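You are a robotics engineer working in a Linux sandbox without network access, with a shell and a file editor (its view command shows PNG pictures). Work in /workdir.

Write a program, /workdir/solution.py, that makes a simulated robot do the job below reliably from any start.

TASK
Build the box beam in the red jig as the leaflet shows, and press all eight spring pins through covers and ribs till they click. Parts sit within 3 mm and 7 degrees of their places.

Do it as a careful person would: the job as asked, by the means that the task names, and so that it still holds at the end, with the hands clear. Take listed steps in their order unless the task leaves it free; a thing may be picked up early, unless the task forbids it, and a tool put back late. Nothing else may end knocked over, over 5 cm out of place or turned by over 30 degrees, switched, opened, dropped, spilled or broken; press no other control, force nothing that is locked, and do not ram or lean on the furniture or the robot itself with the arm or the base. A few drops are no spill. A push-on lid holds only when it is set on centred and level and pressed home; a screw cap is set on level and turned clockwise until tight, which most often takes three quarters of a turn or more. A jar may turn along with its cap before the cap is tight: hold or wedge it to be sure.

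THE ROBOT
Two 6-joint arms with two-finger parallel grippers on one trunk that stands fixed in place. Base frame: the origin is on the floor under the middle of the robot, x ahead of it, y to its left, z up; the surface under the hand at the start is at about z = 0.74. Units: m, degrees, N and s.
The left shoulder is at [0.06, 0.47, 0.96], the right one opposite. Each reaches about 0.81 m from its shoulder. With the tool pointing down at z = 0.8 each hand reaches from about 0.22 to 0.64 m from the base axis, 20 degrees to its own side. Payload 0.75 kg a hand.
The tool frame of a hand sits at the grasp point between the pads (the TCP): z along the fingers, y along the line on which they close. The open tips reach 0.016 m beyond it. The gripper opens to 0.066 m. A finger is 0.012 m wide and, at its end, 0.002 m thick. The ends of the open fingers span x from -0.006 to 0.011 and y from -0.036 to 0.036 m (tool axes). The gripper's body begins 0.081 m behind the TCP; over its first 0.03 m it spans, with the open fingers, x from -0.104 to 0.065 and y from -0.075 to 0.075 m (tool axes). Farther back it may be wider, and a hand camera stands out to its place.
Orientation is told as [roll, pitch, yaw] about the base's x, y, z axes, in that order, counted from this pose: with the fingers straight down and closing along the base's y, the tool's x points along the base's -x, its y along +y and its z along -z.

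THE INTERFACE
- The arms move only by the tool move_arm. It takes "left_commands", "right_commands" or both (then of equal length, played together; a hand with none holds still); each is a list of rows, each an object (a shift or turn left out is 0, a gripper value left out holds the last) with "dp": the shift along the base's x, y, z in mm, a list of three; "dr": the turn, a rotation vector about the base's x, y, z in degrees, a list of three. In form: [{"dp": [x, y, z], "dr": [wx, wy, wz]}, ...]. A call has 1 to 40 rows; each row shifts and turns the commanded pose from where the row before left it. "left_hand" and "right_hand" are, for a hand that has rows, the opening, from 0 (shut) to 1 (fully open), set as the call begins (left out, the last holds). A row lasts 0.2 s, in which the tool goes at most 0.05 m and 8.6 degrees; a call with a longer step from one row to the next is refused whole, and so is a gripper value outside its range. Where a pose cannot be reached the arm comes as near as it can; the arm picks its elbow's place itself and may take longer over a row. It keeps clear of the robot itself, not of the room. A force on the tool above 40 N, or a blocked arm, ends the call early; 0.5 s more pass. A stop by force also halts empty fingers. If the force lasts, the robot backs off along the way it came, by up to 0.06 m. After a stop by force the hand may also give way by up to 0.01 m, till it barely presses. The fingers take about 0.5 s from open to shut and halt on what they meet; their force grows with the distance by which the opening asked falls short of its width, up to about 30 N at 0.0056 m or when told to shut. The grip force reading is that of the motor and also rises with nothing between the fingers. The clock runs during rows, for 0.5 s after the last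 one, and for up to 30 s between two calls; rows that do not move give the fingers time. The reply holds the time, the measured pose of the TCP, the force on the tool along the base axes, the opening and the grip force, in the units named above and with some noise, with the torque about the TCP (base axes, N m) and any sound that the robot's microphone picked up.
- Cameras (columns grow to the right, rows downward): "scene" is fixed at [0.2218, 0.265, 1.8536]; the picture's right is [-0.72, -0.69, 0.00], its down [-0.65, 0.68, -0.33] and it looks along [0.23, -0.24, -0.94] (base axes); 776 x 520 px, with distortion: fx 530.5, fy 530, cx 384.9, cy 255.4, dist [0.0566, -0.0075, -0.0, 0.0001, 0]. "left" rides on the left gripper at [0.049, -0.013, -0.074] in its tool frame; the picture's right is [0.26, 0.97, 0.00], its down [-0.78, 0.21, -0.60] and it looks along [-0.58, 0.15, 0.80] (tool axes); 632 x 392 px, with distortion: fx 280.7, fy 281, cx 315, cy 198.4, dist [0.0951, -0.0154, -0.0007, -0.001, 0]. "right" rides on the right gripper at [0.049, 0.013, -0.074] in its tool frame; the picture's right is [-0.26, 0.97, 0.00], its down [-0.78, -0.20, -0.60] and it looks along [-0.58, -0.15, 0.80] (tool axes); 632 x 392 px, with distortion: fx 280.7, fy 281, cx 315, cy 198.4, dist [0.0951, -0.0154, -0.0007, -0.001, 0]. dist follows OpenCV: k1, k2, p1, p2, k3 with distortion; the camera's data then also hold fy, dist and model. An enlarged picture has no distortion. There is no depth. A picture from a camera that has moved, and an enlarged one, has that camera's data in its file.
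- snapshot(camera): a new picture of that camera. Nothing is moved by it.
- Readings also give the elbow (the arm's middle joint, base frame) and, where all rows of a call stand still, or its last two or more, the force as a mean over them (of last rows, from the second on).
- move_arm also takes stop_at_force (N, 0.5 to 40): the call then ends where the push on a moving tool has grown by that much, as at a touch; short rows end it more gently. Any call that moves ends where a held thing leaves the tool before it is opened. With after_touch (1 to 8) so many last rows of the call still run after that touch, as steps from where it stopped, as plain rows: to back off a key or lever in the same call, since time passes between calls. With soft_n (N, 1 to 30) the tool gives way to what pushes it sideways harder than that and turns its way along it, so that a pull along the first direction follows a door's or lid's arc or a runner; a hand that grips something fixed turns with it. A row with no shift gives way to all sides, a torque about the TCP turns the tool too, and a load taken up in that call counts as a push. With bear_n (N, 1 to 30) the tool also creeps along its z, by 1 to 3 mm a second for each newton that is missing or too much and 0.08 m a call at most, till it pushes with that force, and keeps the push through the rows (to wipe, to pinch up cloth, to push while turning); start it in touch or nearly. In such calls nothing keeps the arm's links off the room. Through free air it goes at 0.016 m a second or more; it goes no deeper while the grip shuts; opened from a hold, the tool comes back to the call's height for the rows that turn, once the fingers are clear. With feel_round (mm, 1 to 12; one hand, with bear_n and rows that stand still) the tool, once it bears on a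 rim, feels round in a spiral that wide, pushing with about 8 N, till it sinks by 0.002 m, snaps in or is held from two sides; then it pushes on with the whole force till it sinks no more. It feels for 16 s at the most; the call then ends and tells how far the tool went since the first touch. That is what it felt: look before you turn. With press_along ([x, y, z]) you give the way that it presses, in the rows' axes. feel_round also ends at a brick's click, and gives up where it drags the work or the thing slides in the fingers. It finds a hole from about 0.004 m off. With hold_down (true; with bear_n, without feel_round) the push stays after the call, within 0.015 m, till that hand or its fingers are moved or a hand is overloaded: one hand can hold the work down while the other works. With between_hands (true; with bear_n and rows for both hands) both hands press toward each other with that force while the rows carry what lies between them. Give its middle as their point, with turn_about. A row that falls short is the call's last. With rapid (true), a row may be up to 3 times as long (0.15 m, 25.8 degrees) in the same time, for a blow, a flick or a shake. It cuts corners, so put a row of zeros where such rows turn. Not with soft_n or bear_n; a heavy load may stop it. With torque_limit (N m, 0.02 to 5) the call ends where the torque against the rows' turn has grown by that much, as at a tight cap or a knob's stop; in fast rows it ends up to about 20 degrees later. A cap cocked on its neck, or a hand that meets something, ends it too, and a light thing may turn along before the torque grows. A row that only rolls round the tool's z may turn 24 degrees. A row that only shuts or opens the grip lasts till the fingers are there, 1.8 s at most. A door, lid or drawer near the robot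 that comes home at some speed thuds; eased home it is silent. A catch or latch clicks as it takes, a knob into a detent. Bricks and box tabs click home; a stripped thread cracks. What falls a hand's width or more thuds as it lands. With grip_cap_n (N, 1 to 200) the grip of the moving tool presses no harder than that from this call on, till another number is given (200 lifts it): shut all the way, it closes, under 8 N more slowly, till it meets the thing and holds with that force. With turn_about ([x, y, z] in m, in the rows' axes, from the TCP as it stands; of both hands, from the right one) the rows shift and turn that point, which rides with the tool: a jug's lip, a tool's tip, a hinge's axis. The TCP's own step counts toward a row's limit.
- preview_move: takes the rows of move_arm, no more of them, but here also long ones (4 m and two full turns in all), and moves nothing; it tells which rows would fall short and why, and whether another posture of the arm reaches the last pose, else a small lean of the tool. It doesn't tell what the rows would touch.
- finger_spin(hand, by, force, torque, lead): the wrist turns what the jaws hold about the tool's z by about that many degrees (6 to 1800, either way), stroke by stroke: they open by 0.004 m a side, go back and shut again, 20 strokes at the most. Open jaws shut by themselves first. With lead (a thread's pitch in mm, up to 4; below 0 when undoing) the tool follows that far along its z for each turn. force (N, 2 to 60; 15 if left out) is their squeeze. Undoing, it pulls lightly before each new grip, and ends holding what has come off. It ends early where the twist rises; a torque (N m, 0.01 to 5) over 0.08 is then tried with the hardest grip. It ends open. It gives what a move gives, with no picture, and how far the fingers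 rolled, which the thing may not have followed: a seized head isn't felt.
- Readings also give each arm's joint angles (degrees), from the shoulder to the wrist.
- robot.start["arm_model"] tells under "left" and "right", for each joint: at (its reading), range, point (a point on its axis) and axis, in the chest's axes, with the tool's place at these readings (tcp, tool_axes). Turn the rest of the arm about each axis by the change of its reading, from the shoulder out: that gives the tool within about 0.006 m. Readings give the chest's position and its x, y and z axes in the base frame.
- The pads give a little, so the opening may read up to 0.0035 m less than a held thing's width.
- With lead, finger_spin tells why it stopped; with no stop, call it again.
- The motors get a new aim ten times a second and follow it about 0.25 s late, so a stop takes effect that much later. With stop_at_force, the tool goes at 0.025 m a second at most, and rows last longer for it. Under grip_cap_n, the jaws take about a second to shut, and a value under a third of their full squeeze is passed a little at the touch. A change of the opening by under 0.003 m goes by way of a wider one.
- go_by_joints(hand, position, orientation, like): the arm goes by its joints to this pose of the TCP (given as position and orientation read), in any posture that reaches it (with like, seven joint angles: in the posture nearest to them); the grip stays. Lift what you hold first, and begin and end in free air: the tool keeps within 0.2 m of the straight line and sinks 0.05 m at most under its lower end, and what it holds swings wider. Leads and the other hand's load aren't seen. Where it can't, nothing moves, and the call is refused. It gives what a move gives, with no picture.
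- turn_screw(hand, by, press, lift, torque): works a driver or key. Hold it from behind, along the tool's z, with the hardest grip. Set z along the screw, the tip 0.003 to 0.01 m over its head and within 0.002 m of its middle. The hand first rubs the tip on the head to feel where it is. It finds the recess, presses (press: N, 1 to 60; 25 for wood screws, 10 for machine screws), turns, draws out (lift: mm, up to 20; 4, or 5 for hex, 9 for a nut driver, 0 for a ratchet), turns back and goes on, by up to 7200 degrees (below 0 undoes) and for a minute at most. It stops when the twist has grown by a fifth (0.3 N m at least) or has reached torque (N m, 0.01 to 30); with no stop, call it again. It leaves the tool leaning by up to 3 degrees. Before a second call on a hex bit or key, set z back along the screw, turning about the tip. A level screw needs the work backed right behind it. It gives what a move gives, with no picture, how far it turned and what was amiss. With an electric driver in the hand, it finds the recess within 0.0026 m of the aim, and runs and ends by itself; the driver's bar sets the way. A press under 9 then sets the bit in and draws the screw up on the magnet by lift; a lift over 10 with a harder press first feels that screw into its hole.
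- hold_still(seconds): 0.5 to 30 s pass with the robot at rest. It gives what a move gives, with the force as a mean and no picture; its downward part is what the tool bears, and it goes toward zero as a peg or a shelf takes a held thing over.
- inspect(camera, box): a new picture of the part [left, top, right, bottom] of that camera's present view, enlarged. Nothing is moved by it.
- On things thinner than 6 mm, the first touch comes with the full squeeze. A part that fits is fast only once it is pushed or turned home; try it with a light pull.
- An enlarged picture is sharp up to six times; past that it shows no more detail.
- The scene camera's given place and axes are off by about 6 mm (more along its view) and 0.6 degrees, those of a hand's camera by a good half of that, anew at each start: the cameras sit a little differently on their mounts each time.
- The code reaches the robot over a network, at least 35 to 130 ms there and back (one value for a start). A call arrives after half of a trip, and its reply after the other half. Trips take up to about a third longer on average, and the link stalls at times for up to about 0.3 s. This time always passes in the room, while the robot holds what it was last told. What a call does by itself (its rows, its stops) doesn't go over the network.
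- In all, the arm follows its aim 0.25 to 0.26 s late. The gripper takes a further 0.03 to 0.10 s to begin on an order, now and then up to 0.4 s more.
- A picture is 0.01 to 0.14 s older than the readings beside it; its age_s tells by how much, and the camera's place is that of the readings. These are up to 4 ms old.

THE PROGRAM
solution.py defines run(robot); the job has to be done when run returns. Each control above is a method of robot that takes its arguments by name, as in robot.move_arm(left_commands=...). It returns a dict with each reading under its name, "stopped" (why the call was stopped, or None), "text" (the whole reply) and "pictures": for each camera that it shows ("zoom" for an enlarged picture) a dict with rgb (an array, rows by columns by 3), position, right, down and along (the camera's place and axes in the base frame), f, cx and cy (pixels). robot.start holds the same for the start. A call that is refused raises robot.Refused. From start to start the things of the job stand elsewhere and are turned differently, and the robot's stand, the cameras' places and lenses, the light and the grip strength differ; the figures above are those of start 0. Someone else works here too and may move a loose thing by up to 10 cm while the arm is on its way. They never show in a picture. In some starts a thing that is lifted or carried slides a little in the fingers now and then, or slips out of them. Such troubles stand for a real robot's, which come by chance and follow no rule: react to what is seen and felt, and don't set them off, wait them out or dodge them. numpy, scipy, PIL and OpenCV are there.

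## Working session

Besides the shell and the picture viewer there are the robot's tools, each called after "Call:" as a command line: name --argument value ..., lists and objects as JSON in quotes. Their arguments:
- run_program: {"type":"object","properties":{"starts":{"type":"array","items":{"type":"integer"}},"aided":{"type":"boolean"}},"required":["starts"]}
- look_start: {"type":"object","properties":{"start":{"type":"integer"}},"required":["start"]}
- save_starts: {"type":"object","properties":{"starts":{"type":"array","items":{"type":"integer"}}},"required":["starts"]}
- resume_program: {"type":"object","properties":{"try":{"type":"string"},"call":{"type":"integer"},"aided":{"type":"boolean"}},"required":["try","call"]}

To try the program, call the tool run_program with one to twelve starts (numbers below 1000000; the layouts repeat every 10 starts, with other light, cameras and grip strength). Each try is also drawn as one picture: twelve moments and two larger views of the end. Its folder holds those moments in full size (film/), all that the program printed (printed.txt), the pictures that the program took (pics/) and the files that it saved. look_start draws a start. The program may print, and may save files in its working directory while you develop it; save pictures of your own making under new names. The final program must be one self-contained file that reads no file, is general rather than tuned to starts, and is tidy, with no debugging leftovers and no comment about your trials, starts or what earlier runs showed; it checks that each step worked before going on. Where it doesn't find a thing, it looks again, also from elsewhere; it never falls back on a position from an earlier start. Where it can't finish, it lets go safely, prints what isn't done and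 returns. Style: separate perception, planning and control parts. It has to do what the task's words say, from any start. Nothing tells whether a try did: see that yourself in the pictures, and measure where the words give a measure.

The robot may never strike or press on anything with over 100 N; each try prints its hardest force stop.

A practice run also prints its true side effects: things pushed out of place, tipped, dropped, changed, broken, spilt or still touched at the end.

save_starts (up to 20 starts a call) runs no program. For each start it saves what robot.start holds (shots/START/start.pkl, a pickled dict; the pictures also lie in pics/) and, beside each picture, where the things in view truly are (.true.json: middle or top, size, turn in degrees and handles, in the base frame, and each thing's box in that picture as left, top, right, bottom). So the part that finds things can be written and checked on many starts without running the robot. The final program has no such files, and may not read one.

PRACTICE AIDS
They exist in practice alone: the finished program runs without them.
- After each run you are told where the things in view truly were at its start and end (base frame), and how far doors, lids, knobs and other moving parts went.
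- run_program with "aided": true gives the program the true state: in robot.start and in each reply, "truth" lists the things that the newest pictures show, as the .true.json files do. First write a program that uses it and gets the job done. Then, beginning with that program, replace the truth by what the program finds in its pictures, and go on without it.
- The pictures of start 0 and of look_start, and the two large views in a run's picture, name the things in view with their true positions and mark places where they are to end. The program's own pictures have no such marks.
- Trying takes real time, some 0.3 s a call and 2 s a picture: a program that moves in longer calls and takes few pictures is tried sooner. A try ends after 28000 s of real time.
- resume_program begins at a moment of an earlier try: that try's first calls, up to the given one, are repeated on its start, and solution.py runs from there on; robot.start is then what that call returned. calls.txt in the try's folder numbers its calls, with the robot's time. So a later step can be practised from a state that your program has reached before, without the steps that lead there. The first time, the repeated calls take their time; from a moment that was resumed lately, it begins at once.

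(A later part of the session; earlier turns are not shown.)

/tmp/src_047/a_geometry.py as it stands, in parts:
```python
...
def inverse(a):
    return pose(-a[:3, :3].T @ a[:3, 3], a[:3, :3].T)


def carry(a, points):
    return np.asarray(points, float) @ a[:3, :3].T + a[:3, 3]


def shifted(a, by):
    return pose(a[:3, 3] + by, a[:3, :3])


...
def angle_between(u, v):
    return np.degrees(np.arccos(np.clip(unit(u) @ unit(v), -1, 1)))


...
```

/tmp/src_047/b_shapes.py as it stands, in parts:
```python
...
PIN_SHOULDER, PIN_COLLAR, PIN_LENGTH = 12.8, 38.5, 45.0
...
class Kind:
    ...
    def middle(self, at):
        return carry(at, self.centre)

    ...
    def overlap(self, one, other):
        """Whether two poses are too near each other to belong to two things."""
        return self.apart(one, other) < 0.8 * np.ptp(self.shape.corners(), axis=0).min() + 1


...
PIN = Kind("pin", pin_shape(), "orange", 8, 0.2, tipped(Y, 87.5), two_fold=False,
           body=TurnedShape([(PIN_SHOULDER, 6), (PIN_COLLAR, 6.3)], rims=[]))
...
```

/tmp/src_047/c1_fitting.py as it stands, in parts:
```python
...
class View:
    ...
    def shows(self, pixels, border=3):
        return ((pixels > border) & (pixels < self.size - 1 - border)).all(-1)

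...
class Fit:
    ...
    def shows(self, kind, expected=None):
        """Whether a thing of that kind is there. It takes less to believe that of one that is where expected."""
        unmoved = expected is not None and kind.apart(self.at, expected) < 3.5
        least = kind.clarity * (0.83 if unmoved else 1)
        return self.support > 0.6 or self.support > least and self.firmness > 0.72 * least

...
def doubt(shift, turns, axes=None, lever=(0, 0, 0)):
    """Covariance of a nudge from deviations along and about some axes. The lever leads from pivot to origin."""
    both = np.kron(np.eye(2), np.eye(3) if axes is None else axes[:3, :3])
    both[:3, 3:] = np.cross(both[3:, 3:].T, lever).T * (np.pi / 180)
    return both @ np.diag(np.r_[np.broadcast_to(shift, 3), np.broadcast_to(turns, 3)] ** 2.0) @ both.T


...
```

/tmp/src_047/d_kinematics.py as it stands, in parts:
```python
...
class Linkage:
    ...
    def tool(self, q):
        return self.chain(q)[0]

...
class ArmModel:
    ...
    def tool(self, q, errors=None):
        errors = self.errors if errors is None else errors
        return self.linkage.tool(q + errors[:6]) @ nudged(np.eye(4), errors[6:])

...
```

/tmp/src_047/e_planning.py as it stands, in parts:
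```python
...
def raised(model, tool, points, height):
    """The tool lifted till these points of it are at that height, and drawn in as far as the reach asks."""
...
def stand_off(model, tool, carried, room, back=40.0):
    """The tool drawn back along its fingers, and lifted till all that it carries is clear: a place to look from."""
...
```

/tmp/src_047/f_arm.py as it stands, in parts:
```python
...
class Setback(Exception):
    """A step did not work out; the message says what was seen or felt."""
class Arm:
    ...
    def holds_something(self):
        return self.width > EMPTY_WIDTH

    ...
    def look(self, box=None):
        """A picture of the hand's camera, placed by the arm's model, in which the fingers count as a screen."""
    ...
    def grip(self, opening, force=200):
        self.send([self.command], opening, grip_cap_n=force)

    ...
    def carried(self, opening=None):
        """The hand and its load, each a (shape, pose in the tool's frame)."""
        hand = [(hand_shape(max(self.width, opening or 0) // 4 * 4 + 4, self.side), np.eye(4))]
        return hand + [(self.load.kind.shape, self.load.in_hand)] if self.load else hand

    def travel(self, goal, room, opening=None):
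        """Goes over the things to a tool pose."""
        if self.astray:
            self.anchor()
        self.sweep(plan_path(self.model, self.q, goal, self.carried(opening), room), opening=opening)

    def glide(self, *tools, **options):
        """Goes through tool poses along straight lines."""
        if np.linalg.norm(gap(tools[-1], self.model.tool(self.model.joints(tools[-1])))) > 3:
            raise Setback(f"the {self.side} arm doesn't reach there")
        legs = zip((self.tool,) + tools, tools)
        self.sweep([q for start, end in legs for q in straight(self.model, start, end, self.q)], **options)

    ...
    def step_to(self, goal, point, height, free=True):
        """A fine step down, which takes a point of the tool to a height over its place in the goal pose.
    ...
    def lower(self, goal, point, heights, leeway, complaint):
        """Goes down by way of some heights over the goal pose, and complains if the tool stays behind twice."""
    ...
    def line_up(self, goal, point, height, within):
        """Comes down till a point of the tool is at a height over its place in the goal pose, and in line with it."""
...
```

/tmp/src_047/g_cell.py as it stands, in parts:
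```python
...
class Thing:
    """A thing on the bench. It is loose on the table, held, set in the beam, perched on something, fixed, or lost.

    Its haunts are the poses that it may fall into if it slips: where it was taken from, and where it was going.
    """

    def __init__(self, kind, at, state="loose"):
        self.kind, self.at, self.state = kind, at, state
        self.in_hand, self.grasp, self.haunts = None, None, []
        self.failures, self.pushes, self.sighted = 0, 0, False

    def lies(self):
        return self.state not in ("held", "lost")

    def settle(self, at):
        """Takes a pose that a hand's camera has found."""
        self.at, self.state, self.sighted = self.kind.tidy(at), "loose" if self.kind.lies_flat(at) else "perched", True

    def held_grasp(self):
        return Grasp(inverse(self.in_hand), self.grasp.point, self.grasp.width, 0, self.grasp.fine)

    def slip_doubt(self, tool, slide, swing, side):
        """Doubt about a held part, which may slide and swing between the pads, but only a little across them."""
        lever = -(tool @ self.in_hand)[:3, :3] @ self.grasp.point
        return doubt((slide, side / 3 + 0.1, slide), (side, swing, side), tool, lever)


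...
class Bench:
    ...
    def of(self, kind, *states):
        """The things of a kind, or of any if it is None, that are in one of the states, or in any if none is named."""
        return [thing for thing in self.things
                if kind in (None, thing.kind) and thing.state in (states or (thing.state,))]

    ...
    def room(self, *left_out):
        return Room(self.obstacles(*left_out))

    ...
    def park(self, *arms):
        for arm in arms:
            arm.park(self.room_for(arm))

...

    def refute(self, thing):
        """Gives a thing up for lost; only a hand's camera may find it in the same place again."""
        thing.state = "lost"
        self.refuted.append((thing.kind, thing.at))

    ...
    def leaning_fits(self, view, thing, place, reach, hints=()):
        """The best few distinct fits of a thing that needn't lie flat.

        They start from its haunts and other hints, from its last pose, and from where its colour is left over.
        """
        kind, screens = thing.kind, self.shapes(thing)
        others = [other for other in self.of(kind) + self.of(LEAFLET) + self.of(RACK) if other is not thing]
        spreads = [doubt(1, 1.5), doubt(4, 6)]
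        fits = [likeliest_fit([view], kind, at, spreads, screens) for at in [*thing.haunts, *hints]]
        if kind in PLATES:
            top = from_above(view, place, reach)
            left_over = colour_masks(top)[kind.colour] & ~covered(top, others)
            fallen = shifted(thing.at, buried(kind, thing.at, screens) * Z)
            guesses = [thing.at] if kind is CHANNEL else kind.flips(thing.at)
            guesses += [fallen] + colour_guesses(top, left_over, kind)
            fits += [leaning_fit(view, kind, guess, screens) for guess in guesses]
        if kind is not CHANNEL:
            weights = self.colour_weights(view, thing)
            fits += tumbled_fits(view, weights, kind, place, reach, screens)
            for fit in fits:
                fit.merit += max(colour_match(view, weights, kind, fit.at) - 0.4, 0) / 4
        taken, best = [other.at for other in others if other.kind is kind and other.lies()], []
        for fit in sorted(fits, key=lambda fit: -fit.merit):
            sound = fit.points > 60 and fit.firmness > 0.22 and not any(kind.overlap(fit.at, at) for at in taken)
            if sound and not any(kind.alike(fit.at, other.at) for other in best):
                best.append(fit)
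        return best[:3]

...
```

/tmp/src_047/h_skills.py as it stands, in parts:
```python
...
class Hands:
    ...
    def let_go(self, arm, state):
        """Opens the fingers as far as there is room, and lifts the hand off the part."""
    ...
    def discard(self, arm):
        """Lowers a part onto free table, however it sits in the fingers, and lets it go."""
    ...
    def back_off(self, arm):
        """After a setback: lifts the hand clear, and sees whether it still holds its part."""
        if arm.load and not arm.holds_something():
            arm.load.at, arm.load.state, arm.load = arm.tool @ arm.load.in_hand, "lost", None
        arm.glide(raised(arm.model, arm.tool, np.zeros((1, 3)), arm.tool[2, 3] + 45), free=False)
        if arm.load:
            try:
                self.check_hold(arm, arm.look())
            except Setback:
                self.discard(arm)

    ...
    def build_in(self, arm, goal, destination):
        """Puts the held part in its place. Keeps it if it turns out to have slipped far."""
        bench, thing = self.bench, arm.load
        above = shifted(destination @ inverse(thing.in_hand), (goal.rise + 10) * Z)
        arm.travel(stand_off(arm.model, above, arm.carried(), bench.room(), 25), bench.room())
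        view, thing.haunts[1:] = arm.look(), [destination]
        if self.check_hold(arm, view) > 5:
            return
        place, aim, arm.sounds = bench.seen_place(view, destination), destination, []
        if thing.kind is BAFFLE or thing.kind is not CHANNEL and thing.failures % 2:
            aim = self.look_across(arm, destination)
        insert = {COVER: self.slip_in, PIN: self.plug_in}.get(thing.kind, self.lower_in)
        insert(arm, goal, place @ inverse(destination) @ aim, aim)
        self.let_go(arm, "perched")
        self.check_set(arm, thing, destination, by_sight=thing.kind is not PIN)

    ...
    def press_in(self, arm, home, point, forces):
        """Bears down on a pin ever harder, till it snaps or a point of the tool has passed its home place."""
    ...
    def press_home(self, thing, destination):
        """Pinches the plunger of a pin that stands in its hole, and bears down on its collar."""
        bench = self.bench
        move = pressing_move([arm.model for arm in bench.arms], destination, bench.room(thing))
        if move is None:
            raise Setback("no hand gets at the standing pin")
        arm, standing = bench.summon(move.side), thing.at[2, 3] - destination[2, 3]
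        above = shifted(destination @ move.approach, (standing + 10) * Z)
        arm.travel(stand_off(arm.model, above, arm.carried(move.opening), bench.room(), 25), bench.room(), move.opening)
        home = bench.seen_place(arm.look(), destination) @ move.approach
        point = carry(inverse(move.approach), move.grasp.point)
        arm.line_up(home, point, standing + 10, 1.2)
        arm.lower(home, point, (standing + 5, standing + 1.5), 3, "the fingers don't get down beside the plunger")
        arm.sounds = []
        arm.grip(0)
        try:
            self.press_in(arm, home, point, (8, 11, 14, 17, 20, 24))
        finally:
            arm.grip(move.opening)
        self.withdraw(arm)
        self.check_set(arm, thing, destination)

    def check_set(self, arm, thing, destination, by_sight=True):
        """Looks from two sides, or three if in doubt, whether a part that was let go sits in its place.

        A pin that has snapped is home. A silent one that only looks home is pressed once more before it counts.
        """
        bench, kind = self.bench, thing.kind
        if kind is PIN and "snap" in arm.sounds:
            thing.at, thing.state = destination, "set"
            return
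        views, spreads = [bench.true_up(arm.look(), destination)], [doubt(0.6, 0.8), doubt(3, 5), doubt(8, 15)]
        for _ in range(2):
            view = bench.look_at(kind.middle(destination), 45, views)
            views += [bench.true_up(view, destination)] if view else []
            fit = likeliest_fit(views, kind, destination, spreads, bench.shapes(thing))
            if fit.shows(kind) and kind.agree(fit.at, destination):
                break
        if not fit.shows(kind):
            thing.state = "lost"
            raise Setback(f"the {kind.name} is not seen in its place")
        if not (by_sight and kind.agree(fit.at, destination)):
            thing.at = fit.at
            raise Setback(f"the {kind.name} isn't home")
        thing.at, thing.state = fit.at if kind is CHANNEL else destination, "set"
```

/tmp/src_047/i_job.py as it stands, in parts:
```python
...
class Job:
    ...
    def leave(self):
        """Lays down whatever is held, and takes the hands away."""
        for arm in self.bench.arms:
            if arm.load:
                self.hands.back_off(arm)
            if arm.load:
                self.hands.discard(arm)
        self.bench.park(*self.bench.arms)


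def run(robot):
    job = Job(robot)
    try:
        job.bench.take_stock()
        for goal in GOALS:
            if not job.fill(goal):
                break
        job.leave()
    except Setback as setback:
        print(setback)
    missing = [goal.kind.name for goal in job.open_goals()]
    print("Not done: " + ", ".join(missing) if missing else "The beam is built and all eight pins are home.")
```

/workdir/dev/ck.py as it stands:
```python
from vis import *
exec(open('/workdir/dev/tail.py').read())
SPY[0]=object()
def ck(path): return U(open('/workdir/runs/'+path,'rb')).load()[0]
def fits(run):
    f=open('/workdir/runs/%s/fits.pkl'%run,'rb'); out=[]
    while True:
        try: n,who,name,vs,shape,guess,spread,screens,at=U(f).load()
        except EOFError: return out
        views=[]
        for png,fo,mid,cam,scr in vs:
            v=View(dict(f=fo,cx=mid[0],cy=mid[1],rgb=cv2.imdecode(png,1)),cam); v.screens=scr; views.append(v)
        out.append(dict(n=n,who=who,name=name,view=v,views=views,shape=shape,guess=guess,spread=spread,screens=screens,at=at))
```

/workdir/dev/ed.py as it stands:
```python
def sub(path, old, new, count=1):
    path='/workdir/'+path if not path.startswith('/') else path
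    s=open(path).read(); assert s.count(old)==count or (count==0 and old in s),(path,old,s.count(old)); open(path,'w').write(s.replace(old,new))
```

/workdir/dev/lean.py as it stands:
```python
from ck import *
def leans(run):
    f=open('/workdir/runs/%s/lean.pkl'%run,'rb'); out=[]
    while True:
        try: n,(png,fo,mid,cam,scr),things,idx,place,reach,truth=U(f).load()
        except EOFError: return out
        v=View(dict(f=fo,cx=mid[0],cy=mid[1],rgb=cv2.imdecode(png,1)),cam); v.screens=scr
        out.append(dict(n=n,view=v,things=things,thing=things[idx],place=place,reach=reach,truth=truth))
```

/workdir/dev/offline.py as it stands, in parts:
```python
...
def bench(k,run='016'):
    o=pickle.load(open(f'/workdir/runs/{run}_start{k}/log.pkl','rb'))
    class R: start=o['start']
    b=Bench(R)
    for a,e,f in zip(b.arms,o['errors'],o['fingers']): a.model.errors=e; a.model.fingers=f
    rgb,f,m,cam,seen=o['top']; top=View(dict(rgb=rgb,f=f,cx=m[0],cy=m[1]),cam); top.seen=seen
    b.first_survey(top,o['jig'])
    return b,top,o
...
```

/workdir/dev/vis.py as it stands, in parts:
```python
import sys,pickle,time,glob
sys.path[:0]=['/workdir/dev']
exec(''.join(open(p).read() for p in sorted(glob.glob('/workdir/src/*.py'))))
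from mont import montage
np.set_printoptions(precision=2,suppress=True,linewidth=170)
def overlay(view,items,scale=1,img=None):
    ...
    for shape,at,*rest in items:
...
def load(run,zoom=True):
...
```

```bash
cd /workdir/dev && cat > t_pts.py <<'E'
from lean import *
import ck as _ck
for run,ns in (('048_start80',(1561,1567,1569,1572,1575,1577)),('048_start82',range(935,995))):
    for f in fits(run):
        if f['n'] in ns and f['name']=='likeliest_fit' or f['n'] in ns and 'lean' in f['who']:
            shape=f['shape']
            kind=PIN
            r=_ck._lik(f['views'],PIN,f['guess'],[doubt(1,1.5),doubt(4,6)],f['screens'])
            if r.merit>0.35: print(run,f['n'],f['who'],'%.2f/%.2f n%.0f'%(r.support,r.firmness,r.points),PIN.middle(r.at).round(),r.at[:3,3].round(1),'t%.0f'%angle_between(r.at[:3,2],Z))
E
python3 t_pts.py; sed -n 1,140p /workdir/dev/tail.py | cut -c1-200
```

```text
048_start80 1561 leaning_fits 0.51/0.48 n56 [547.  12. 804.] [542.7  11.7 782.3] t11
048_start80 1567 leaning_fits 0.52/0.49 n56 [547.  12. 804.] [542.5  11.9 782.2] t11
048_start80 1569 leaning_fits 0.54/0.51 n69 [548.  14. 809.] [544.8  13.  787.2] t10
048_start80 1572 leaning_fits 0.53/0.49 n47 [546.  12. 803.] [543.3  13.3 781.1] t9
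048_start80 1572 leaning_fits 0.49/0.47 n48 [548.  13. 809.] [544.1  12.9 787.2] t9
048_start80 1575 leaning_fits 0.54/0.52 n74 [548.  12. 807.] [543.9  12.1 784.9] t12
048_start80 1577 leaning_fits 0.49/0.45 n59 [549.  15. 809.] [546.2  14.8 786.5] t8
048_start80 1577 leaning_fits 0.46/0.45 n60 [549.  14. 808.] [544.2  13.6 786.1] t12
048_start82 936 leaning_fits 0.53/0.46 n59 [492.  63. 807.] [489.6  62.1 784.4] t7
048_start82 940 leaning_fits 0.52/0.47 n82 [495.  58. 807.] [491.8  58.2 784.3] t9
048_start82 944 leaning_fits 0.50/0.48 n47 [491.  63. 803.] [489.5  61.3 780.7] t6
048_start82 944 leaning_fits 0.49/0.47 n48 [492.  61. 809.] [489.1  60.7 786.2] t7
048_start82 949 leaning_fits 0.53/0.47 n78 [495.  57. 806.] [492.2  58.1 784.1] t8
048_start82 953 leaning_fits 0.50/0.47 n47 [491.  62. 803.] [489.4  61.  780.6] t6
048_start82 953 leaning_fits 0.48/0.45 n48 [492.  60. 807.] [489.9  59.7 785.1] t6
048_start82 970 leaning_fits 0.48/0.42 n48 [489.  63. 804.] [488.1  61.8 782. ] t3
048_start82 988 leaning_fits 0.53/0.51 n41 [492.  63. 804.] [489.8  61.5 781.5] t6
048_start82 992 leaning_fits 0.53/0.51 n41 [491.  63. 804.] [489.8  61.4 781.4] t6
# ---------------- development only ----------------
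import pickle,time,traceback,sys,os,io
np.set_printoptions(precision=2,suppress=True,linewidth=170)
class Spy:
    def __init__(s,robot,n=0): s._r=robot; s.n=n; s.start=robot.start; s.Refused=robot.Refused; s.last=robot.start; s.truth=None
    def __getattr__(s,name):
        f=getattr(s._r,name)
        def call(**k):
            r=f(**k); s.n+=1; s.last=r if 'time' in r else s.last
            if r.get('truth'): s.truth=r['truth']
            extra=[l for l in r['text'].splitlines() if 'stops so far' not in l and any(w in l.lower() for w in ('heard','sound','click','thud','stop','short','felt','sank'))]
            if extra: print('   [%d] %s: %s'%(s.n,name,' / '.join(extra)[:400]))
            return r
        return call
G=globals(); SPY=[None]; QUIET=[True]; KEEP=[False]; VIEWS=[]
NAMED={k:v for k,v in G.items() if isinstance(v,(Kind,type))}
NAMED.update({k+'.shape':v.shape for k,v in list(NAMED.items()) if isinstance(v,Kind)}); NAMED.update({'goal%d'%i:g for i,g in enumerate(GOALS)})
IDS={id(v):k for k,v in NAMED.items()}
class P(pickle.Pickler):
    def persistent_id(s,o): return 'robot' if o is SPY[0] else IDS.get(id(o))
class U(pickle.Unpickler):
    def persistent_load(s,k): return SPY[0] if k=='robot' else NAMED[k]
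def checkpoint(job,k):
    for a in job.bench.arms: a.reply={x:v for x,v in a.reply.items() if x!='pictures'}
    P(open('ck_%d.pkl'%SPY[0].n,'wb')).dump((job,k)); print('=== checkpoint call %d (goal %s) t=%.0f cpu=%.0f'%(SPY[0].n,k,SPY[0].last['time'],time.process_time()))
def overlay(view,items,scale=1,img=None):
    im=cv2.resize(view.rgb[:,:,::-1],None,fx=scale,fy=scale,interpolation=cv2.INTER_CUBIC).copy() if img is None else img
    for shape,at,*rest in items:
        t=Trace(view,shape,at,rest[0] if rest else (),count=2000)
        if not len(t.points): continue
        px,n,_=t.linearise(at); off,st=t.match(px,n,1.5)
        for p,o,s in zip(px,off,st):
            c=(0,255,0) if s>0.3 and abs(o)<1.3 else (0,0,255)
            q=((p+0.5)*scale-0.5).round().astype(int); im[q[1],q[0]]=c
            if scale>1: im[q[1]:q[1]+2,q[0]:q[0]+2]=c
    return im
_fit=fit_shape; _lik=likeliest_fit; IM={}; HOLD=[]
def f1(v): return '['+' '.join('%.1f'%x for x in v)+']'
def draw(view,shape,at,screens):
    n=SPY[0].n
    if view.size[0]<800:
        IM[n]=overlay(view,[(shape,at,screens)],2,IM.get(n)); cv2.imwrite('v%03d.jpg'%n,IM[n],[1,80])
        for m in [m for m in IM if m!=n]: del IM[m]
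def keep(who,name,views,shape,guess,spread,screens,at):
    if KEEP[0]: P(open('fits.pkl','ab')).dump((SPY[0].n,who,name,[(cv2.imencode('.jpg',v.rgb,[1,97])[1],v.f,v.middle,v.camera,v.screens) for v in views],shape,guess,spread,screens,at))
def true_off(kind,at):
    T=[1000*np.array(t['centre']) for t in (SPY[0].truth or []) if kind.name in t['name'] and 'centre' in t]
    if not T: return ''
    d=min((kind.middle(at)-t for t in T),key=np.linalg.norm)
    return ' TRUE'+f1(d) if np.linalg.norm(d)<40 else ''
def likeliest_fit(views,kind,guess,spreads,screens=()):
    HOLD.clear(); fit=_lik(views,kind,guess,spreads,screens); who=sys._getframe(1).f_code.co_name
    print('   [%d] %s #%d %s d %s%s'%(SPY[0].n,who.replace('check_',''),HOLD.index(fit),' '.join('%.2f/%.2f'%(f.support,f.firmness) for f in HOLD),f1(gap(guess,fit.at)),true_off(kind,fit.at)))
    draw(views[-1],kind.shape,fit.at,screens); keep(who,kind.name,views,kind.shape,guess,spreads,screens,fit.at)
    return fit
def fit_shape(views,shape,guess,spread,screens=(),tries=6):
    fit=_fit(views,shape,guess,spread,screens,tries); who=sys._getframe(1).f_code.co_name
    if who=='<genexpr>' or who=='<listcomp>': who=sys._getframe(2).f_code.co_name
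    if who=='likeliest_fit': HOLD.append(fit)
    elif not QUIET[0] and who not in('best_resting_fit','leaning_fit','tumbled_fits'):
        name=IDS.get(id(shape),'beam').split('.')[0]
        print('   [%d] %s %.2f/%.2f n%d d %s%s'%(SPY[0].n,who,fit.support,fit.firmness,fit.points,f1(gap(guess,fit.at)),true_off(G[name],fit.at) if name in G else ''))
        draw(views[0],shape,fit.at,screens); keep(who,name,views,shape,guess,spread,screens,fit.at)
    return fit
def trace(cls,name,say):
    f=getattr(cls,name)
    def g(s,*a,**k):
        r=f(s,*a,**k)
        if not QUIET[0]: print(say(s,r,*a,**k))
        return r
    setattr(cls,name,g)
def before(cls,name,say):
    f=getattr(cls,name)
    def g(s,*a,**k):
        print(say(s,*a,**k)); return f(s,*a,**k)
    setattr(cls,name,g)
def tilt(t): return 't%.0f%s'%(angle_between(t[:3,2],-Z),'H' if t[2,0]>0 else 'L')
trace(Arm,'step_to',lambda s,r,goal,point,height,free=True,**k:'   [%d] step h%.0f %s rot %.1f'%(SPY[0].n,height,f1(-s.miss(goal,point)),np.linalg.norm(gap(goal,s.tool)[3:])))
trace(Arm,'glide',lambda s,r,*t,**k:'   [%d] glide %s'%(SPY[0].n,f1(gap(t[-1],s.tool))))
trace(Arm,'grip',lambda s,r,o,*a:'   [%d] grip %s -> %.1f force %.1f'%(SPY[0].n,o,s.width,s.reading('grasp_force')))
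before(Hands,'pick_up',lambda s,th,m:'PICK %s %s by %s %s o%s w%s sk%s cost %.1f final %s'%(th.kind.name,th.kind.middle(th.at).round(),m.side,tilt(th.at@m.approach),m.opening,m.grasp.width,m.twist,m.c
before(Hands,'set_down',lambda s,a,d:'SET DOWN %s %s'%(d[:3,3].round(),tilt(d@inverse(a.load.in_hand))))
before(Hands,'hand_over',lambda s,a,m:'HAND OVER %s %s %s'%(m.destination[:3,3].round(),tilt(m.destination@inverse(a.load.in_hand)),tilt(m.destination@m.taker.approach)))
before(Hands,'build_in',lambda s,a,g,d:'BUILD IN %s %s by %s %s bend %.0f'%(g.kind.name,g.in_channel[:3,3],a.side,tilt(d@inverse(a.load.in_hand)),a.model.joints(d@inverse(a.load.in_hand))[2]-a.linkage
_send=Arm.send
def send(s,commands,*a,**k):
    q0,aim0,c0=s.q.copy(),s.aim.copy(),s.command.copy()
    try: return _send(s,commands,*a,**k)
    finally:
        pickle.dump(dict(n=SPY[0].n,side=s.side,who=sys._getframe(1).f_code.co_name,q0=q0,aim0=aim0,c0=c0,commands=np.array(commands),c1=s.command,aim=s.aim,q=s.q,payload=s.payload,astray=s.astray,fre
                         F=s.reading('ft_force'),M=s.reading('moment'),terms=s.slack.terms.copy(),raw=s.reading('joint angles')),open('moves.pkl','ab')) if KEEP[0] else 0
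Arm.send=send
def resumed(robot):
    """resume_program: the checkpoint is named in /workdir/dev/resume.txt"""
    if robot.start['time']<1: return None
    path=open('/workdir/dev/resume.txt').read().strip(); SPY[0].n=int(path.split('_')[-1][:-4])
    return U(open(path,'rb')).load()
trace(Bench,'survey',lambda s,r:'SURVEY '+' '.join('%s%s%s'%(t.kind.name[:3],t.kind.middle(t.at).round().astype(int),'LOST' if t.state=='lost' else '') for t in s.things if t.state in('loose','lost'))
trace(Arm,'press',lambda s,r,f:'   [%d] press %d at %s F %s w %.1f'%(SPY[0].n,f,f1(s.tool[:3,3]),f1(s.reading('ft_force')),s.width))
before(Hands,'push',lambda s,th,p:'PUSH %s %s by %s %s way %s'%(th.kind.name,th.kind.middle(th.at).round(),p.side,tilt(th.at@p.approach),p.way.round()))
before(Hands,'discard',lambda s,a:'DISCARD %s'%a.load.kind.name)
before(Hands,'press_home',lambda s,th,d:'PRESS HOME %s'%f1(gap(d,th.at)))
trace(Bench,'look_at',lambda s,r,t,*a:'   [%d] look_at %s %s'%(SPY[0].n,t.round(),'none' if r is None else 'from %s'%(r.camera[:3,3]-t).round()))
_search=Bench.search
def search(s):
    if s.of(None,'lost'): print('SEARCH',[t.kind.name for t in s.of(None,'lost')])
    return _search(s)
Bench.search=search
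_setback=Setback.__init__
def sb(s,*a): print('!! [%d] %s'%(SPY[0].n,str(a[0])[:150])); _setback(s,*a)
Setback.__init__=sb
trace(Bench,'find_leaning',lambda s,r,v,th,*a:'   [%d] LEANING %s %s %s %s %s'%(SPY[0].n,th.kind.name,r,th.state,f1(th.kind.middle(th.at)),f1(th.at[2,:3])))
```

```bash
cd /workdir && sed -n 1,307p src/c2_survey.py
```

```text
def top_view(views, low, high, grain):
    """Pictures from one viewpoint, joined into one that looks straight down on a patch of the table."""
    eye = views[0].camera[:3, 3]
    size = np.ceil((np.asarray(high) - low) / grain).astype(int)
    picture = {"f": (eye[2] - TABLE) / grain, "cx": (eye[0] - low[0]) / grain, "cy": (high[1] - eye[1]) / grain,
               "rgb": np.zeros((size[1], size[0], 3), np.uint8)}
    top = View(picture, pose(eye, np.diag([1.0, -1.0, -1.0])))
    top.seen = np.zeros(size[::-1], bool)
    for view in views:
        inside = np.pad(np.ones(view.size[::-1] - 6, np.uint8), 3)
        part, inside = (cv2.warpPerspective(image, top.warp_to(view), size, flags=way | cv2.WARP_INVERSE_MAP)
                        for image, way in ((view.rgb, cv2.INTER_CUBIC), (inside, cv2.INTER_NEAREST)))
        top.rgb[inside > 0] = part[inside > 0]
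        top.seen |= inside > 0
    return top


def from_above(view, place, reach):
    """A hand's picture as a top view of the table round a place, without the fingers."""
    top = top_view([view], place[:2] - reach, place[:2] + reach, 0.8)
    top.screens = view.screens
    top.seen &= cv2.dilate(silhouette(top, *view.screens[0]), np.ones((15, 15))) == 0
    return top


def tones(view):
    """A picture's hue, saturation and brightness, once the table's colour is taken as a grey of brightness 1."""
    rgb = cv2.GaussianBlur(view.rgb, (0, 0), 1.0).astype(np.float32)
    samples = rgb[::8, ::8][view.seen[::8, ::8]]
    dull = samples[(np.ptp(samples, axis=1) < 0.3 * samples.max(1)) & (samples.max(1) > 60)]
    table = np.median(dull if len(dull) > 50 else samples, axis=0)
    balanced = rgb * np.sqrt(table.mean() / table).astype(np.float32)
    hue, saturation, value = cv2.split(cv2.cvtColor(balanced, cv2.COLOR_RGB2HSV))
    return hue, saturation, value / table.mean()


def colour_masks(view):
    """Where the picture has each of the colours that the things show from above."""
    hue, saturation, value = tones(view)
    masks = {
        "red": ((hue < 12) | (hue > 345)) & (saturation > 0.45) & (value > 0.5),
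        "orange": (hue > 13) & (hue < 36) & (saturation > 0.5) & (value > 0.3),
        "gold": (hue > 38) & (hue < 70) & (saturation > np.where(value > 1.4, 0.08, 0.22)) & (value > 0.3),
        "blue": (hue > 200) & (hue < 235) & (saturation > 0.33) & (value > 0.4),
        "white": (saturation < 0.2) & (value > 1.3),
    }
    small = cv2.resize((value * 80).clip(0, 255).astype(np.uint8), None, fx=0.06, fy=0.06)
    ground = cv2.resize(cv2.medianBlur(small, 21), view.size) / np.float32(80)
    marked = (np.abs(value - ground) > 0.2) & (saturation < 0.3)
    masks["plain"] = cv2.morphologyEx(marked.astype(np.uint8), cv2.MORPH_CLOSE, np.ones((9, 9))) > 0
    masks["dark"] = (value < 0.82 * ground) & (saturation < 0.4)
    return {name: mask & view.seen for name, mask in masks.items()}


def shade_mask(view, kind):
    """Where the picture has a small part's colour, in the light or in the shade."""
    hue, saturation, value = tones(view)
    if kind is BAFFLE:
        return (value < 0.6) & (saturation < 0.4)
    low, high = {RIB: (26, 70), COVER: (200, 235), PIN: (13, 36)}[kind]
    least = {RIB: np.where(value > 1.4, 0.12, 0.25), COVER: 0.33, PIN: 0.5}[kind]
    return (hue > low) & (hue < high) & (saturation > least) & (value > 0.12)


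def silhouette(view, shape, at, size=None, origin=0, shrink=1):
    image = np.zeros(view.size[::-1] if size is None else size[::-1], np.uint8)
    for solid in shape.solids:
        corners = (view.project(carry(at, solid)) - origin) / shrink
        cv2.fillConvexPoly(image, cv2.convexHull(np.rint(8 * corners).clip(-1e6, 1e6).astype(np.int32)), 1, shift=3)
    return image


def outline_matches(view, mask, kind, pixel, reach, rests):
    """Resting poses near a pixel whose silhouettes cover the mask best, as (overlap, pose), the best first."""
    place = view.on_level(pixel, TABLE + 8) - 8 * Z
    scale = view.f / np.linalg.norm(place - view.camera[:3, 3])
    radius = max(np.linalg.norm(carry(rest, kind.shape.corners()), axis=1).max() for rest in rests) * scale * 1.3
    shrink = max(1.0, radius / 50)
    half, spare = int(radius / shrink) + 4, int(reach * scale / shrink) + 1
    origin = view.project(place) - half * shrink
    warp = np.c_[shrink * np.eye(2), origin - spare * shrink]
    patch = cv2.warpAffine(mask.astype(np.uint8), warp, (2 * (half + spare),) * 2,
                           flags=cv2.INTER_NEAREST | cv2.WARP_INVERSE_MAP).astype(np.float32)
    matches = []
    for rest in rests:
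        upright = len(kind.twins) > 1 and abs(rest[2, 2]) > 0.99
        for yaw in range(0, 180 if upright else 360, 6 if radius > 100 * scale else 12):
            at = level_pose(place, yaw) @ rest
            inside = silhouette(view, kind.shape, at, (2 * half, 2 * half), origin, shrink).astype(np.float32)
            rim = cv2.dilate(inside, np.ones((7, 7))) - inside
            _, overlap, _, best = cv2.minMaxLoc(cv2.matchTemplate(patch, inside - 0.7 * rim, cv2.TM_CCORR))
            moved = view.on_level(view.project(place) + (np.array(best) - spare) * shrink, TABLE)
            matches.append((overlap / max(inside.sum(), 1), shifted(at, moved - place)))
    return sorted(matches, key=lambda match: -match[0])


def ground_under(points, things):
    """The height of the table, or of what stands on it, at these points. Each thing is a (shape, pose)."""
    ground = np.full(len(points), TABLE)
    for shape, at in things:
        outline = carry(at, shape.corners())[:, :2]
        over = ((points[:, :2] > outline.min(0)) & (points[:, :2] < outline.max(0))).all(1)
        if over.any():
            ground[over] = np.maximum(ground[over], shape.heights(at, points[over, :2]))
    return ground


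def buried(kind, at, things):
    """How deep a thing in this pose would stick in the table or in the things on it; its very rim doesn't count."""
    ridges = kind.shape.ridges()
    inner = np.maximum(np.ptp(ridges, axis=0) / 2 - 2.5, 0)
    points = carry(at, ridges.clip(kind.centre - inner, kind.centre + inner))
    ground = ground_under(points, [(shape, there) for shape, there in things if shape is not RACK.shape])
    return (ground - carry(at, ridges)[:, 2]).max()


def lay_pin(eye, at, things):
    """A pin seen in this pose from the eye, as it would lie on the table and on the jig or the beam under it."""
    along = np.array([0, 4, 9, PIN_SHOULDER, 18, 24, 30, 35.4, PIN_COLLAR, PIN_LENGTH]) - 25
    radii = np.array([0.7, 2.1, 2.1, 6, 6, 6, 6, 7, 7, 3.5])
    middle, heading = carry(at, 25 * Z), unit(at[:3, 2] * [1, 1, 0])
    slopes = np.radians(np.arange(-30, 31, 1.5))[:, None]
    for _ in range(2):
        ground = ground_under(middle + along[:, None] * heading, things)
        ground = np.where(ground > ground.min() + 13, ground.min(), ground)
        heights = (ground + radii * np.cos(slopes) - along * np.sin(slopes)).max(1)
        middle = middle + (eye - middle) * (heights.min() - middle[2]) / (eye[2] - middle[2])
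    axis = heading * np.cos(slopes[heights.argmin()]) + Z * np.sin(slopes[heights.argmin()])
    level = np.cross(Z, heading)
    return pose(middle - 25 * axis, np.c_[np.cross(level, axis), level, axis])


def resting_doubt(kind, at, shift, yaw):
    """Doubt about a thing on the table. A pin may lean on something, so its height and slope are less sure."""
    if kind is not PIN:
        return doubt((shift, shift, 1.0), (0.5, 0.5, yaw))
    leaning = abs(PIN.middle(at)[2] - TABLE - 6.3) > 1.2
    return doubt((shift, shift, 1 + 2 * leaning), (2 + 6 * leaning, 2 + 6 * leaning, yaw), lever=-22 * at[:3, 2])


def resting_guesses(view, mask, kind, pixel, reach, rests, most):
    """Some distinct ones of the resting poses whose silhouettes match, as (overlap, pose)."""
    guesses = []
    for overlap, guess in outline_matches(view, mask, kind, pixel, reach, rests):
        if overlap < 0.2 or len(guesses) >= most:
            break
        if all(np.linalg.norm(gap(guess, other)[3:]) > 25 for _, other in guesses):
            guesses.append((overlap, guess))
            if kind is PIN:
                guesses.append((overlap, guess @ pose((0, 0, 51), turn(180 * X))))
    return guesses


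def likeliest_blob(view, mask, kind, rests):
    """The mask's patch most like the thing in size: its pixels, middle and radius (mm); None if all are small."""
    middle = view.on_level(view.size / 2, TABLE)
    area = silhouette(view, kind.shape, pose(middle) @ rests[0]).sum()
    _, labels, stats, centres = cv2.connectedComponentsWithStats(mask.astype(np.uint8))
    sizes = stats[1:, cv2.CC_STAT_AREA] / area
    if not (sizes > 0.15).any():
        return None
    blob = 1 + np.argmin(np.where(sizes > 0.15, np.abs(np.log(sizes)), np.inf))
    radius = stats[blob, 2:4].max() * np.linalg.norm(middle - view.camera[:3, 3]) / view.f / 2
    return labels == blob, centres[blob], min(radius, 150)


def colour_guesses(view, mask, kind):
    blob = likeliest_blob(view, mask, kind, kind.rests)
    return [guess for _, guess in resting_guesses(view, mask, kind, *blob[1:], kind.rests, 8)] if blob else []


def best_resting_fit(view, mask, kind, pixel, reach, rests, screens):
    """The best fit of a thing that rests near a pixel, trying the poses whose silhouettes match; None if none does."""
    fits = []
    for overlap, guess in resting_guesses(view, mask, kind, pixel, reach, rests, 2 + 2 * (len(rests) > 1)):
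        guess = lay_pin(view.camera[:3, 3], guess, screens) if kind is PIN else guess
        part = view.round_about(kind.shape, guess, 25)
        fits.append(fit_shape([part], kind.shape, guess, resting_doubt(kind, guess, 4, 7), screens, 3))
        fits[-1].merit += 0.25 * overlap
    return max(fits, key=lambda fit: fit.merit, default=None)


def resting_fit(view, kind, guess, screens):
    """The fit of a thing that rests about as in this pose. A pin or a rib may have been seen the wrong way round."""
    guesses = kind.flips(guess) if kind is RIB else [guess]
    if kind is PIN:
        guesses.append(lay_pin(view.camera[:3, 3], guess @ pose((0, 0, 51), turn(180 * X)), screens))
    fits = [fit_shape([view], kind.shape, guess, resting_doubt(kind, guess, 4, 7), screens) for guess in guesses]
    return max(fits, key=lambda fit: fit.merit + 0.04 * (kind is RIB and fit is fits[0]))


def leaning_fit(view, kind, guess, screens):
    """The fit of a thing that is seen about as in this pose, but may lean on others or lie on top of them."""
    sight = unit(view.camera[:3, 3] - kind.middle(guess))
    rise = 0
    while rise < 90 and (depth := buried(kind, shifted(guess, rise * sight), screens)) > 1.5:
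        rise += min(depth, 5)
    leaning = doubt(4, 14, lever=guess[:3, 3] - kind.middle(guess)) + doubt_along(sight, 4 + 0.3 * rise)
    part = view.round_about(kind.shape, guess, 60)
    fits = [fit_shape([part], kind.shape, shifted(guess, share * rise * sight), spread, screens)
            for share, spread in ((0.6, leaning), (1, resting_doubt(kind, guess, 6, 7)))]
    for fit in fits:
        fit.merit -= np.clip(buried(kind, fit.at, screens) - 3, 0, 6) / 40
    return max(fits, key=lambda fit: fit.merit)


def square_view(f, side, camera):
    middle = (side - 1) / 2
    return View({"f": f, "cx": middle, "cy": middle, "rgb": np.zeros((side, side, 3), np.uint8)}, camera)


@functools.lru_cache(maxsize=None)
def aspects(kind, side):
    """Poses about the origin that show a kind from all round, and its small silhouettes in them as seen along z."""
    tilts = np.degrees(np.arccos(np.linspace(-1, 1, 20 if kind is PIN else 260)))
    poses = [pose(rotation=about_y(tilt) @ about_z(137.5 * k)) @ pose(-kind.centre) for k, tilt in enumerate(tilts)]
    view = square_view(2 * side * 200 / kind.radius, 4 * side, pose(-200 * Z))
    images = [silhouette(view, kind.body, at).astype(np.float32) for at in poses]
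    return poses, np.array([cv2.resize(image, (side, side), interpolation=cv2.INTER_AREA).ravel() for image in images])


def tumbled_guesses(view, weights, kind, pixel, most=20, side=28, spare=5):
    """Distinct poses, however turned, whose silhouettes take in most of the weights round a pixel."""
    eye, (poses, outlines) = view.camera[:3, 3], aspects(kind, side)
    sight, weights = unit(view.on_level(pixel, TABLE) - eye), cv2.GaussianBlur(weights, (0, 0), 1.8)
    facing = turn(unit(np.cross(Z, sight) + 1e-6 * X) * angle_between(Z, sight))
    options, guesses = [], []
    for height, roll in itertools.product((12, 32, 50, 66, 80), range(0, 360, 10)):
        distance = max(eye[2] - TABLE - height, 40) / -sight[2]
        close = square_view(side / 2 * distance / kind.radius, side + 2 * spare, pose(eye, facing @ about_z(roll)))
        patch = cv2.warpPerspective(weights, close.warp_to(view), close.size,
                                    flags=cv2.INTER_LINEAR | cv2.WARP_INVERSE_MAP)
        windows = np.lib.stride_tricks.sliding_window_view(patch, (side, side))
        scores = outlines @ windows.reshape(-1, side * side).T / close.f ** 2
        for k in np.argsort(-scores.max(1))[:12]:
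            row, column = np.subtract(np.unravel_index(scores[k].argmax(), windows.shape[:2]), spare) / close.f
            options.append((scores[k].max(), close.camera @ shifted(poses[k], distance * np.array([column, row, 1]))))
    for _, guess in sorted(options, key=lambda option: -option[0])[:500]:
        if len(guesses) < most and all(kind.twist(guess, other) > 22 for other in guesses):
            guesses.append(guess)
    return guesses


def tumbled_fits(view, weights, kind, place, reach, screens):
    """Fits of a part that may lie any way up, at the thickest patches of its colour within reach of a place."""
    radius = kind.radius * view.f / np.linalg.norm(place - view.camera[:3, 3])
    thickness = cv2.GaussianBlur(np.maximum(weights, 0), (0, 0), radius / 5, borderType=cv2.BORDER_CONSTANT)
    pixels = np.indices(view.size).T
    thickness[np.linalg.norm(view.on_level(pixels, place[2]) - place, axis=-1) > reach] = 0
    fits = []
    for _ in range(3):
        _, thickest, _, pixel = cv2.minMaxLoc(thickness)
        if thickest < 0.35:
            break
        thickness[np.linalg.norm(pixels - pixel, axis=-1) < radius] = 0
        for guess in tumbled_guesses(view, weights, kind, pixel):
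            middle = kind.middle(guess)
            spread = doubt(2.5, 7, lever=guess[:3, 3] - middle) + doubt_along(middle - view.camera[:3, 3], 10)
            fits.append(fit_shape([view.round_about(kind.shape, guess, 30)], kind.shape, guess, spread, screens, 3))
    return [fit for fit in fits if -12 < buried(kind, fit.at, screens) < 25]


def colour_match(view, weights, kind, at):
    """How well a silhouette agrees with the patch of colour that it lies on, from 0 to 1."""
    inside = silhouette(view, kind.body, at)
    rim = (cv2.dilate(inside, np.ones((17, 17))) > 0) & (cv2.dilate(inside, np.ones((5, 5))) == 0)
    colour, inside = np.maximum(weights, 0), (inside > 0) & (weights != 0)
    return colour[inside].sum() / (inside.sum() + colour[rim].sum() + 1)


def find_resting(view, mask, kind, rests=None, screens=()):
    """All things of a kind that rest on the table where the mask shows their colour, as fits, the best first."""
    rests, mask, fits = rests or kind.rests, mask.copy(), []
    for _ in range(3 * kind.count + 8):
        blob = likeliest_blob(view, mask, kind, rests)
        if blob is None:
            break
        spent, fit = blob[0], best_resting_fit(view, mask, kind, *blob[1:], rests, screens)
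        if fit and fit.support > 0.3:
            fits.append(fit)
            covered = cv2.dilate(silhouette(view, kind.shape, fit.at), np.ones((7, 7))) > 0
            spent = covered if (covered & spent).sum() > 0.04 * covered.sum() else spent
        mask &= ~spent
    fits.sort(key=lambda fit: -fit.merit)
    return [fit for k, fit in enumerate(fits) if not any(kind.overlap(fit.at, other.at) for other in fits[:k])]


def find_leaflet(view, masks):
    _, labels, stats, _ = cv2.connectedComponentsWithStats(masks["white"].astype(np.uint8))
    for blob in 1 + np.argsort(-stats[1:, cv2.CC_STAT_AREA])[:3]:
        places = view.on_level(np.argwhere(labels == blob)[::5, ::-1], TABLE)
        foot = places[places[:, 0] < places[:, 0].min() + 70]
        if np.ptp(foot[:, 1]) > 300 and foot[:, 0].min() > 500:
            guess = pose((foot[:, 0].min() + 10, (foot[:, 1].min() + foot[:, 1].max()) / 2, TABLE))
            return fit_shape([view], LEAFLET.shape, guess, doubt((12, 15, 1), (0.5, 2, 5))).at
    return None


def find_table_edge(view):
    """The x of the table's near edge in a top view: the farthest line that runs along most of the picture."""
    across = cv2.dilate(np.abs(view.slopes()[0]).max(2), np.ones((1, 13), np.uint8))
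    rows = view.size[1]
    strength = np.percentile(across[rows // 5:-rows // 5], 30, axis=0)
    places = view.on_level(np.c_[np.arange(view.size[0]), np.full(view.size[0], rows / 2)], TABLE)[:, 0]
    return max(places[(strength > 0.9) & (places < 380)], default=290.0)
```

```bash
cd /workdir && cat > /tmp/e1.py <<'E'
import sys; sys.path.insert(0,'/workdir/dev')
from ed import sub
G,H,J='/workdir/src/g_cell.py','/workdir/src/h_skills.py','/workdir/src/i_job.py'
sub(G,'''    Its haunts are the poses that it may fall into if it slips: where it was taken from, and where it was going.
''','''    Its haunts are where it is looked for if it slips: where it was taken from, where it was going, where it was lost.
''')
sub(G,'''    def refute(self, thing):
''','''    def occupied(self, thing, at):
        """Whether another thing of the same kind is known to be there."""
        return any(thing.kind.overlap(at, other.at)
                   for other in self.of(thing.kind) if other is not thing and other.lies())

    def refute(self, thing):
''')
sub(G,'''        taken, best = [other.at for other in others if other.kind is kind and other.lies()], []
        for fit in sorted(fits, key=lambda fit: -fit.merit):
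            sound = fit.points > 60 and fit.firmness > 0.22 and not any(kind.overlap(fit.at, at) for at in taken)
''','''        best = []
        for fit in sorted(fits, key=lambda fit: -fit.merit):
            sound = fit.points > (38 if kind is PIN else 60) and fit.firmness > 0.22 and not self.occupied(thing, fit.at)
''')
sub(H,'''        """After a setback: lifts the hand clear, and sees whether it still holds its part."""
        if arm.load and not arm.holds_something():
            arm.load.at, arm.load.state, arm.load = arm.tool @ arm.load.in_hand, "lost", None
        arm.glide(raised(arm.model, arm.tool, np.zeros((1, 3)), arm.tool[2, 3] + 45), free=False)
        if arm.load:
''','''        """After a setback: lifts the hand clear, and sees whether it still holds its part. A stuck part is let go."""
        if arm.load and not arm.holds_something():
            thing, arm.load = arm.load, None
            thing.at, thing.state = arm.tool @ thing.in_hand, "lost"
            thing.haunts.append(thing.at)
        try:
            arm.glide(raised(arm.model, arm.tool, np.zeros((1, 3)), arm.tool[2, 3] + 45), free=False)
        except Setback:
            if not (arm.load and "force" in str(arm.reply["stopped"])):
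                raise
            self.let_go(arm, "lost")
        if arm.load:
''')
sub(H,'''        above = shifted(destination @ inverse(thing.in_hand), (goal.rise + 10) * Z)
        arm.travel(stand_off(arm.model, above, arm.carried(), bench.room(), 25), bench.room())
        view, thing.haunts[1:] = arm.look(), [destination]
''','''        above, thing.haunts[1:] = shifted(destination @ inverse(thing.in_hand), (goal.rise + 10) * Z), [destination]
        arm.travel(stand_off(arm.model, above, arm.carried(), bench.room(), 25), bench.room())
        view = arm.look()
''')
sub(H,'''        """Pinches the plunger of a pin that stands in its hole, and bears down on its collar."""''',
'''        """Pinches the plunger of a pin that stands in its hole, draws it upright, and bears down on its collar."""''')
sub(H,'''        arm.line_up(home, point, standing + 10, 1.2)
        arm.lower(home, point, (standing + 5, standing + 1.5), 3, "the fingers don't get down beside the plunger")
        arm.sounds = []
        arm.grip(0)
        try:
            self.press_in(arm, home, point, (8, 11, 14, 17, 20, 24))
''','''        lean = (carry(thing.at, PIN_COLLAR * Z) - carry(destination, PIN_COLLAR * Z)) * [1, 1, 0]
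        over, arm.sounds = shifted(home, lean), []
        arm.line_up(over, point, standing + 10, 1.2)
        arm.lower(over, point, (standing + 5, standing + 1.5), 3, "the fingers don't get down beside the plunger")
        arm.grip(0)
        try:
            if not arm.holds_something():
                thing.state = "lost"
                raise Setback("the fingers miss the plunger")
            if np.linalg.norm(lean) > 2:
                arm.step_to(home, point, standing + 1, free=False)
            self.press_in(arm, home, point, (8, 11, 14, 17, 20, 24))
''')
sub(H,'''        if not fit.shows(kind):
            thing.state = "lost"
            raise Setback(f"the {kind.name} is not seen in its place")
''','''        if not fit.shows(kind) or bench.occupied(thing, fit.at):
            thing.state = "lost"
            raise Setback(f"the {kind.name} is not seen in its place")
''')
sub(J,'''        """Lays down whatever is held, and takes the hands away."""
        for arm in self.bench.arms:
            if arm.load:
                self.hands.back_off(arm)
            if arm.load:
                self.hands.discard(arm)
        self.bench.park(*self.bench.arms)
''','''        """Lays down whatever is held, and takes the hands away."""
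        for _ in range(3):
            try:
                for arm in self.bench.arms:
                    if arm.load:
                        self.hands.back_off(arm)
                    if arm.load:
                        self.hands.discard(arm)
                return self.bench.park(*self.bench.arms)
            except Setback as setback:
                print(setback)
''')
sub(J,'''                break
        job.leave()
    except Setback as setback:
        print(setback)
''','''                break
    except Setback as setback:
        print(setback)
    job.leave()
''')
E
python3 /tmp/e1.py && awk 'length>120{print FILENAME": "FNR}' src/*.py; cat dev/t2.py; cat dev/brief.sh
```

```text
src/g_cell.py: 300
SETBACKS_PER_GOAL=7; KEEP[0]=True
def run(robot):
    SPY[0]=spy=Spy(robot); t0=time.time()
    try:
        job,k0=resumed(robot) or (None,0)
        if job is None:
            job=Job(spy); job.bench.take_stock(); print(' '.join('%s%s%s'%(t.kind.name[:3],t.kind.middle(t.at).round().astype(int),'LOST' if t.state=='lost' else '') for t in job.bench.things)); checkpoint(job,0)
        QUIET[0]=False
        for k in range(k0,18):
            if not job.fill(GOALS[k]): break
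            checkpoint(job,k+1)
        job.leave()
        print('RESULT',18-len(job.open_goals()),'calls',spy.n,'real %.0f'%(time.time()-t0))
    except Exception: traceback.print_exc(file=sys.stdout)
    finally: print('\n'*3000)
#!/bin/bash
# brief.sh [run]: setbacks and results
cd /workdir/runs; d=${1:-$(ls -d [0-9]* | tail -1)}; for x in ${d%%_*}*; do echo "## $x"; awk '/^=== checkpoint/{g=$6} /^!!|^RESULT|^DISCARD|^PUSH|^PRESS HOME|^SEARCH|thud|Error|^  File/{print "g" g, $0}' $x/printed.txt | sed 's/  */ /g; s/\[ /[/g; s/; the commanded.*//; s/(the readings.*//' | cut -c1-170; done
```

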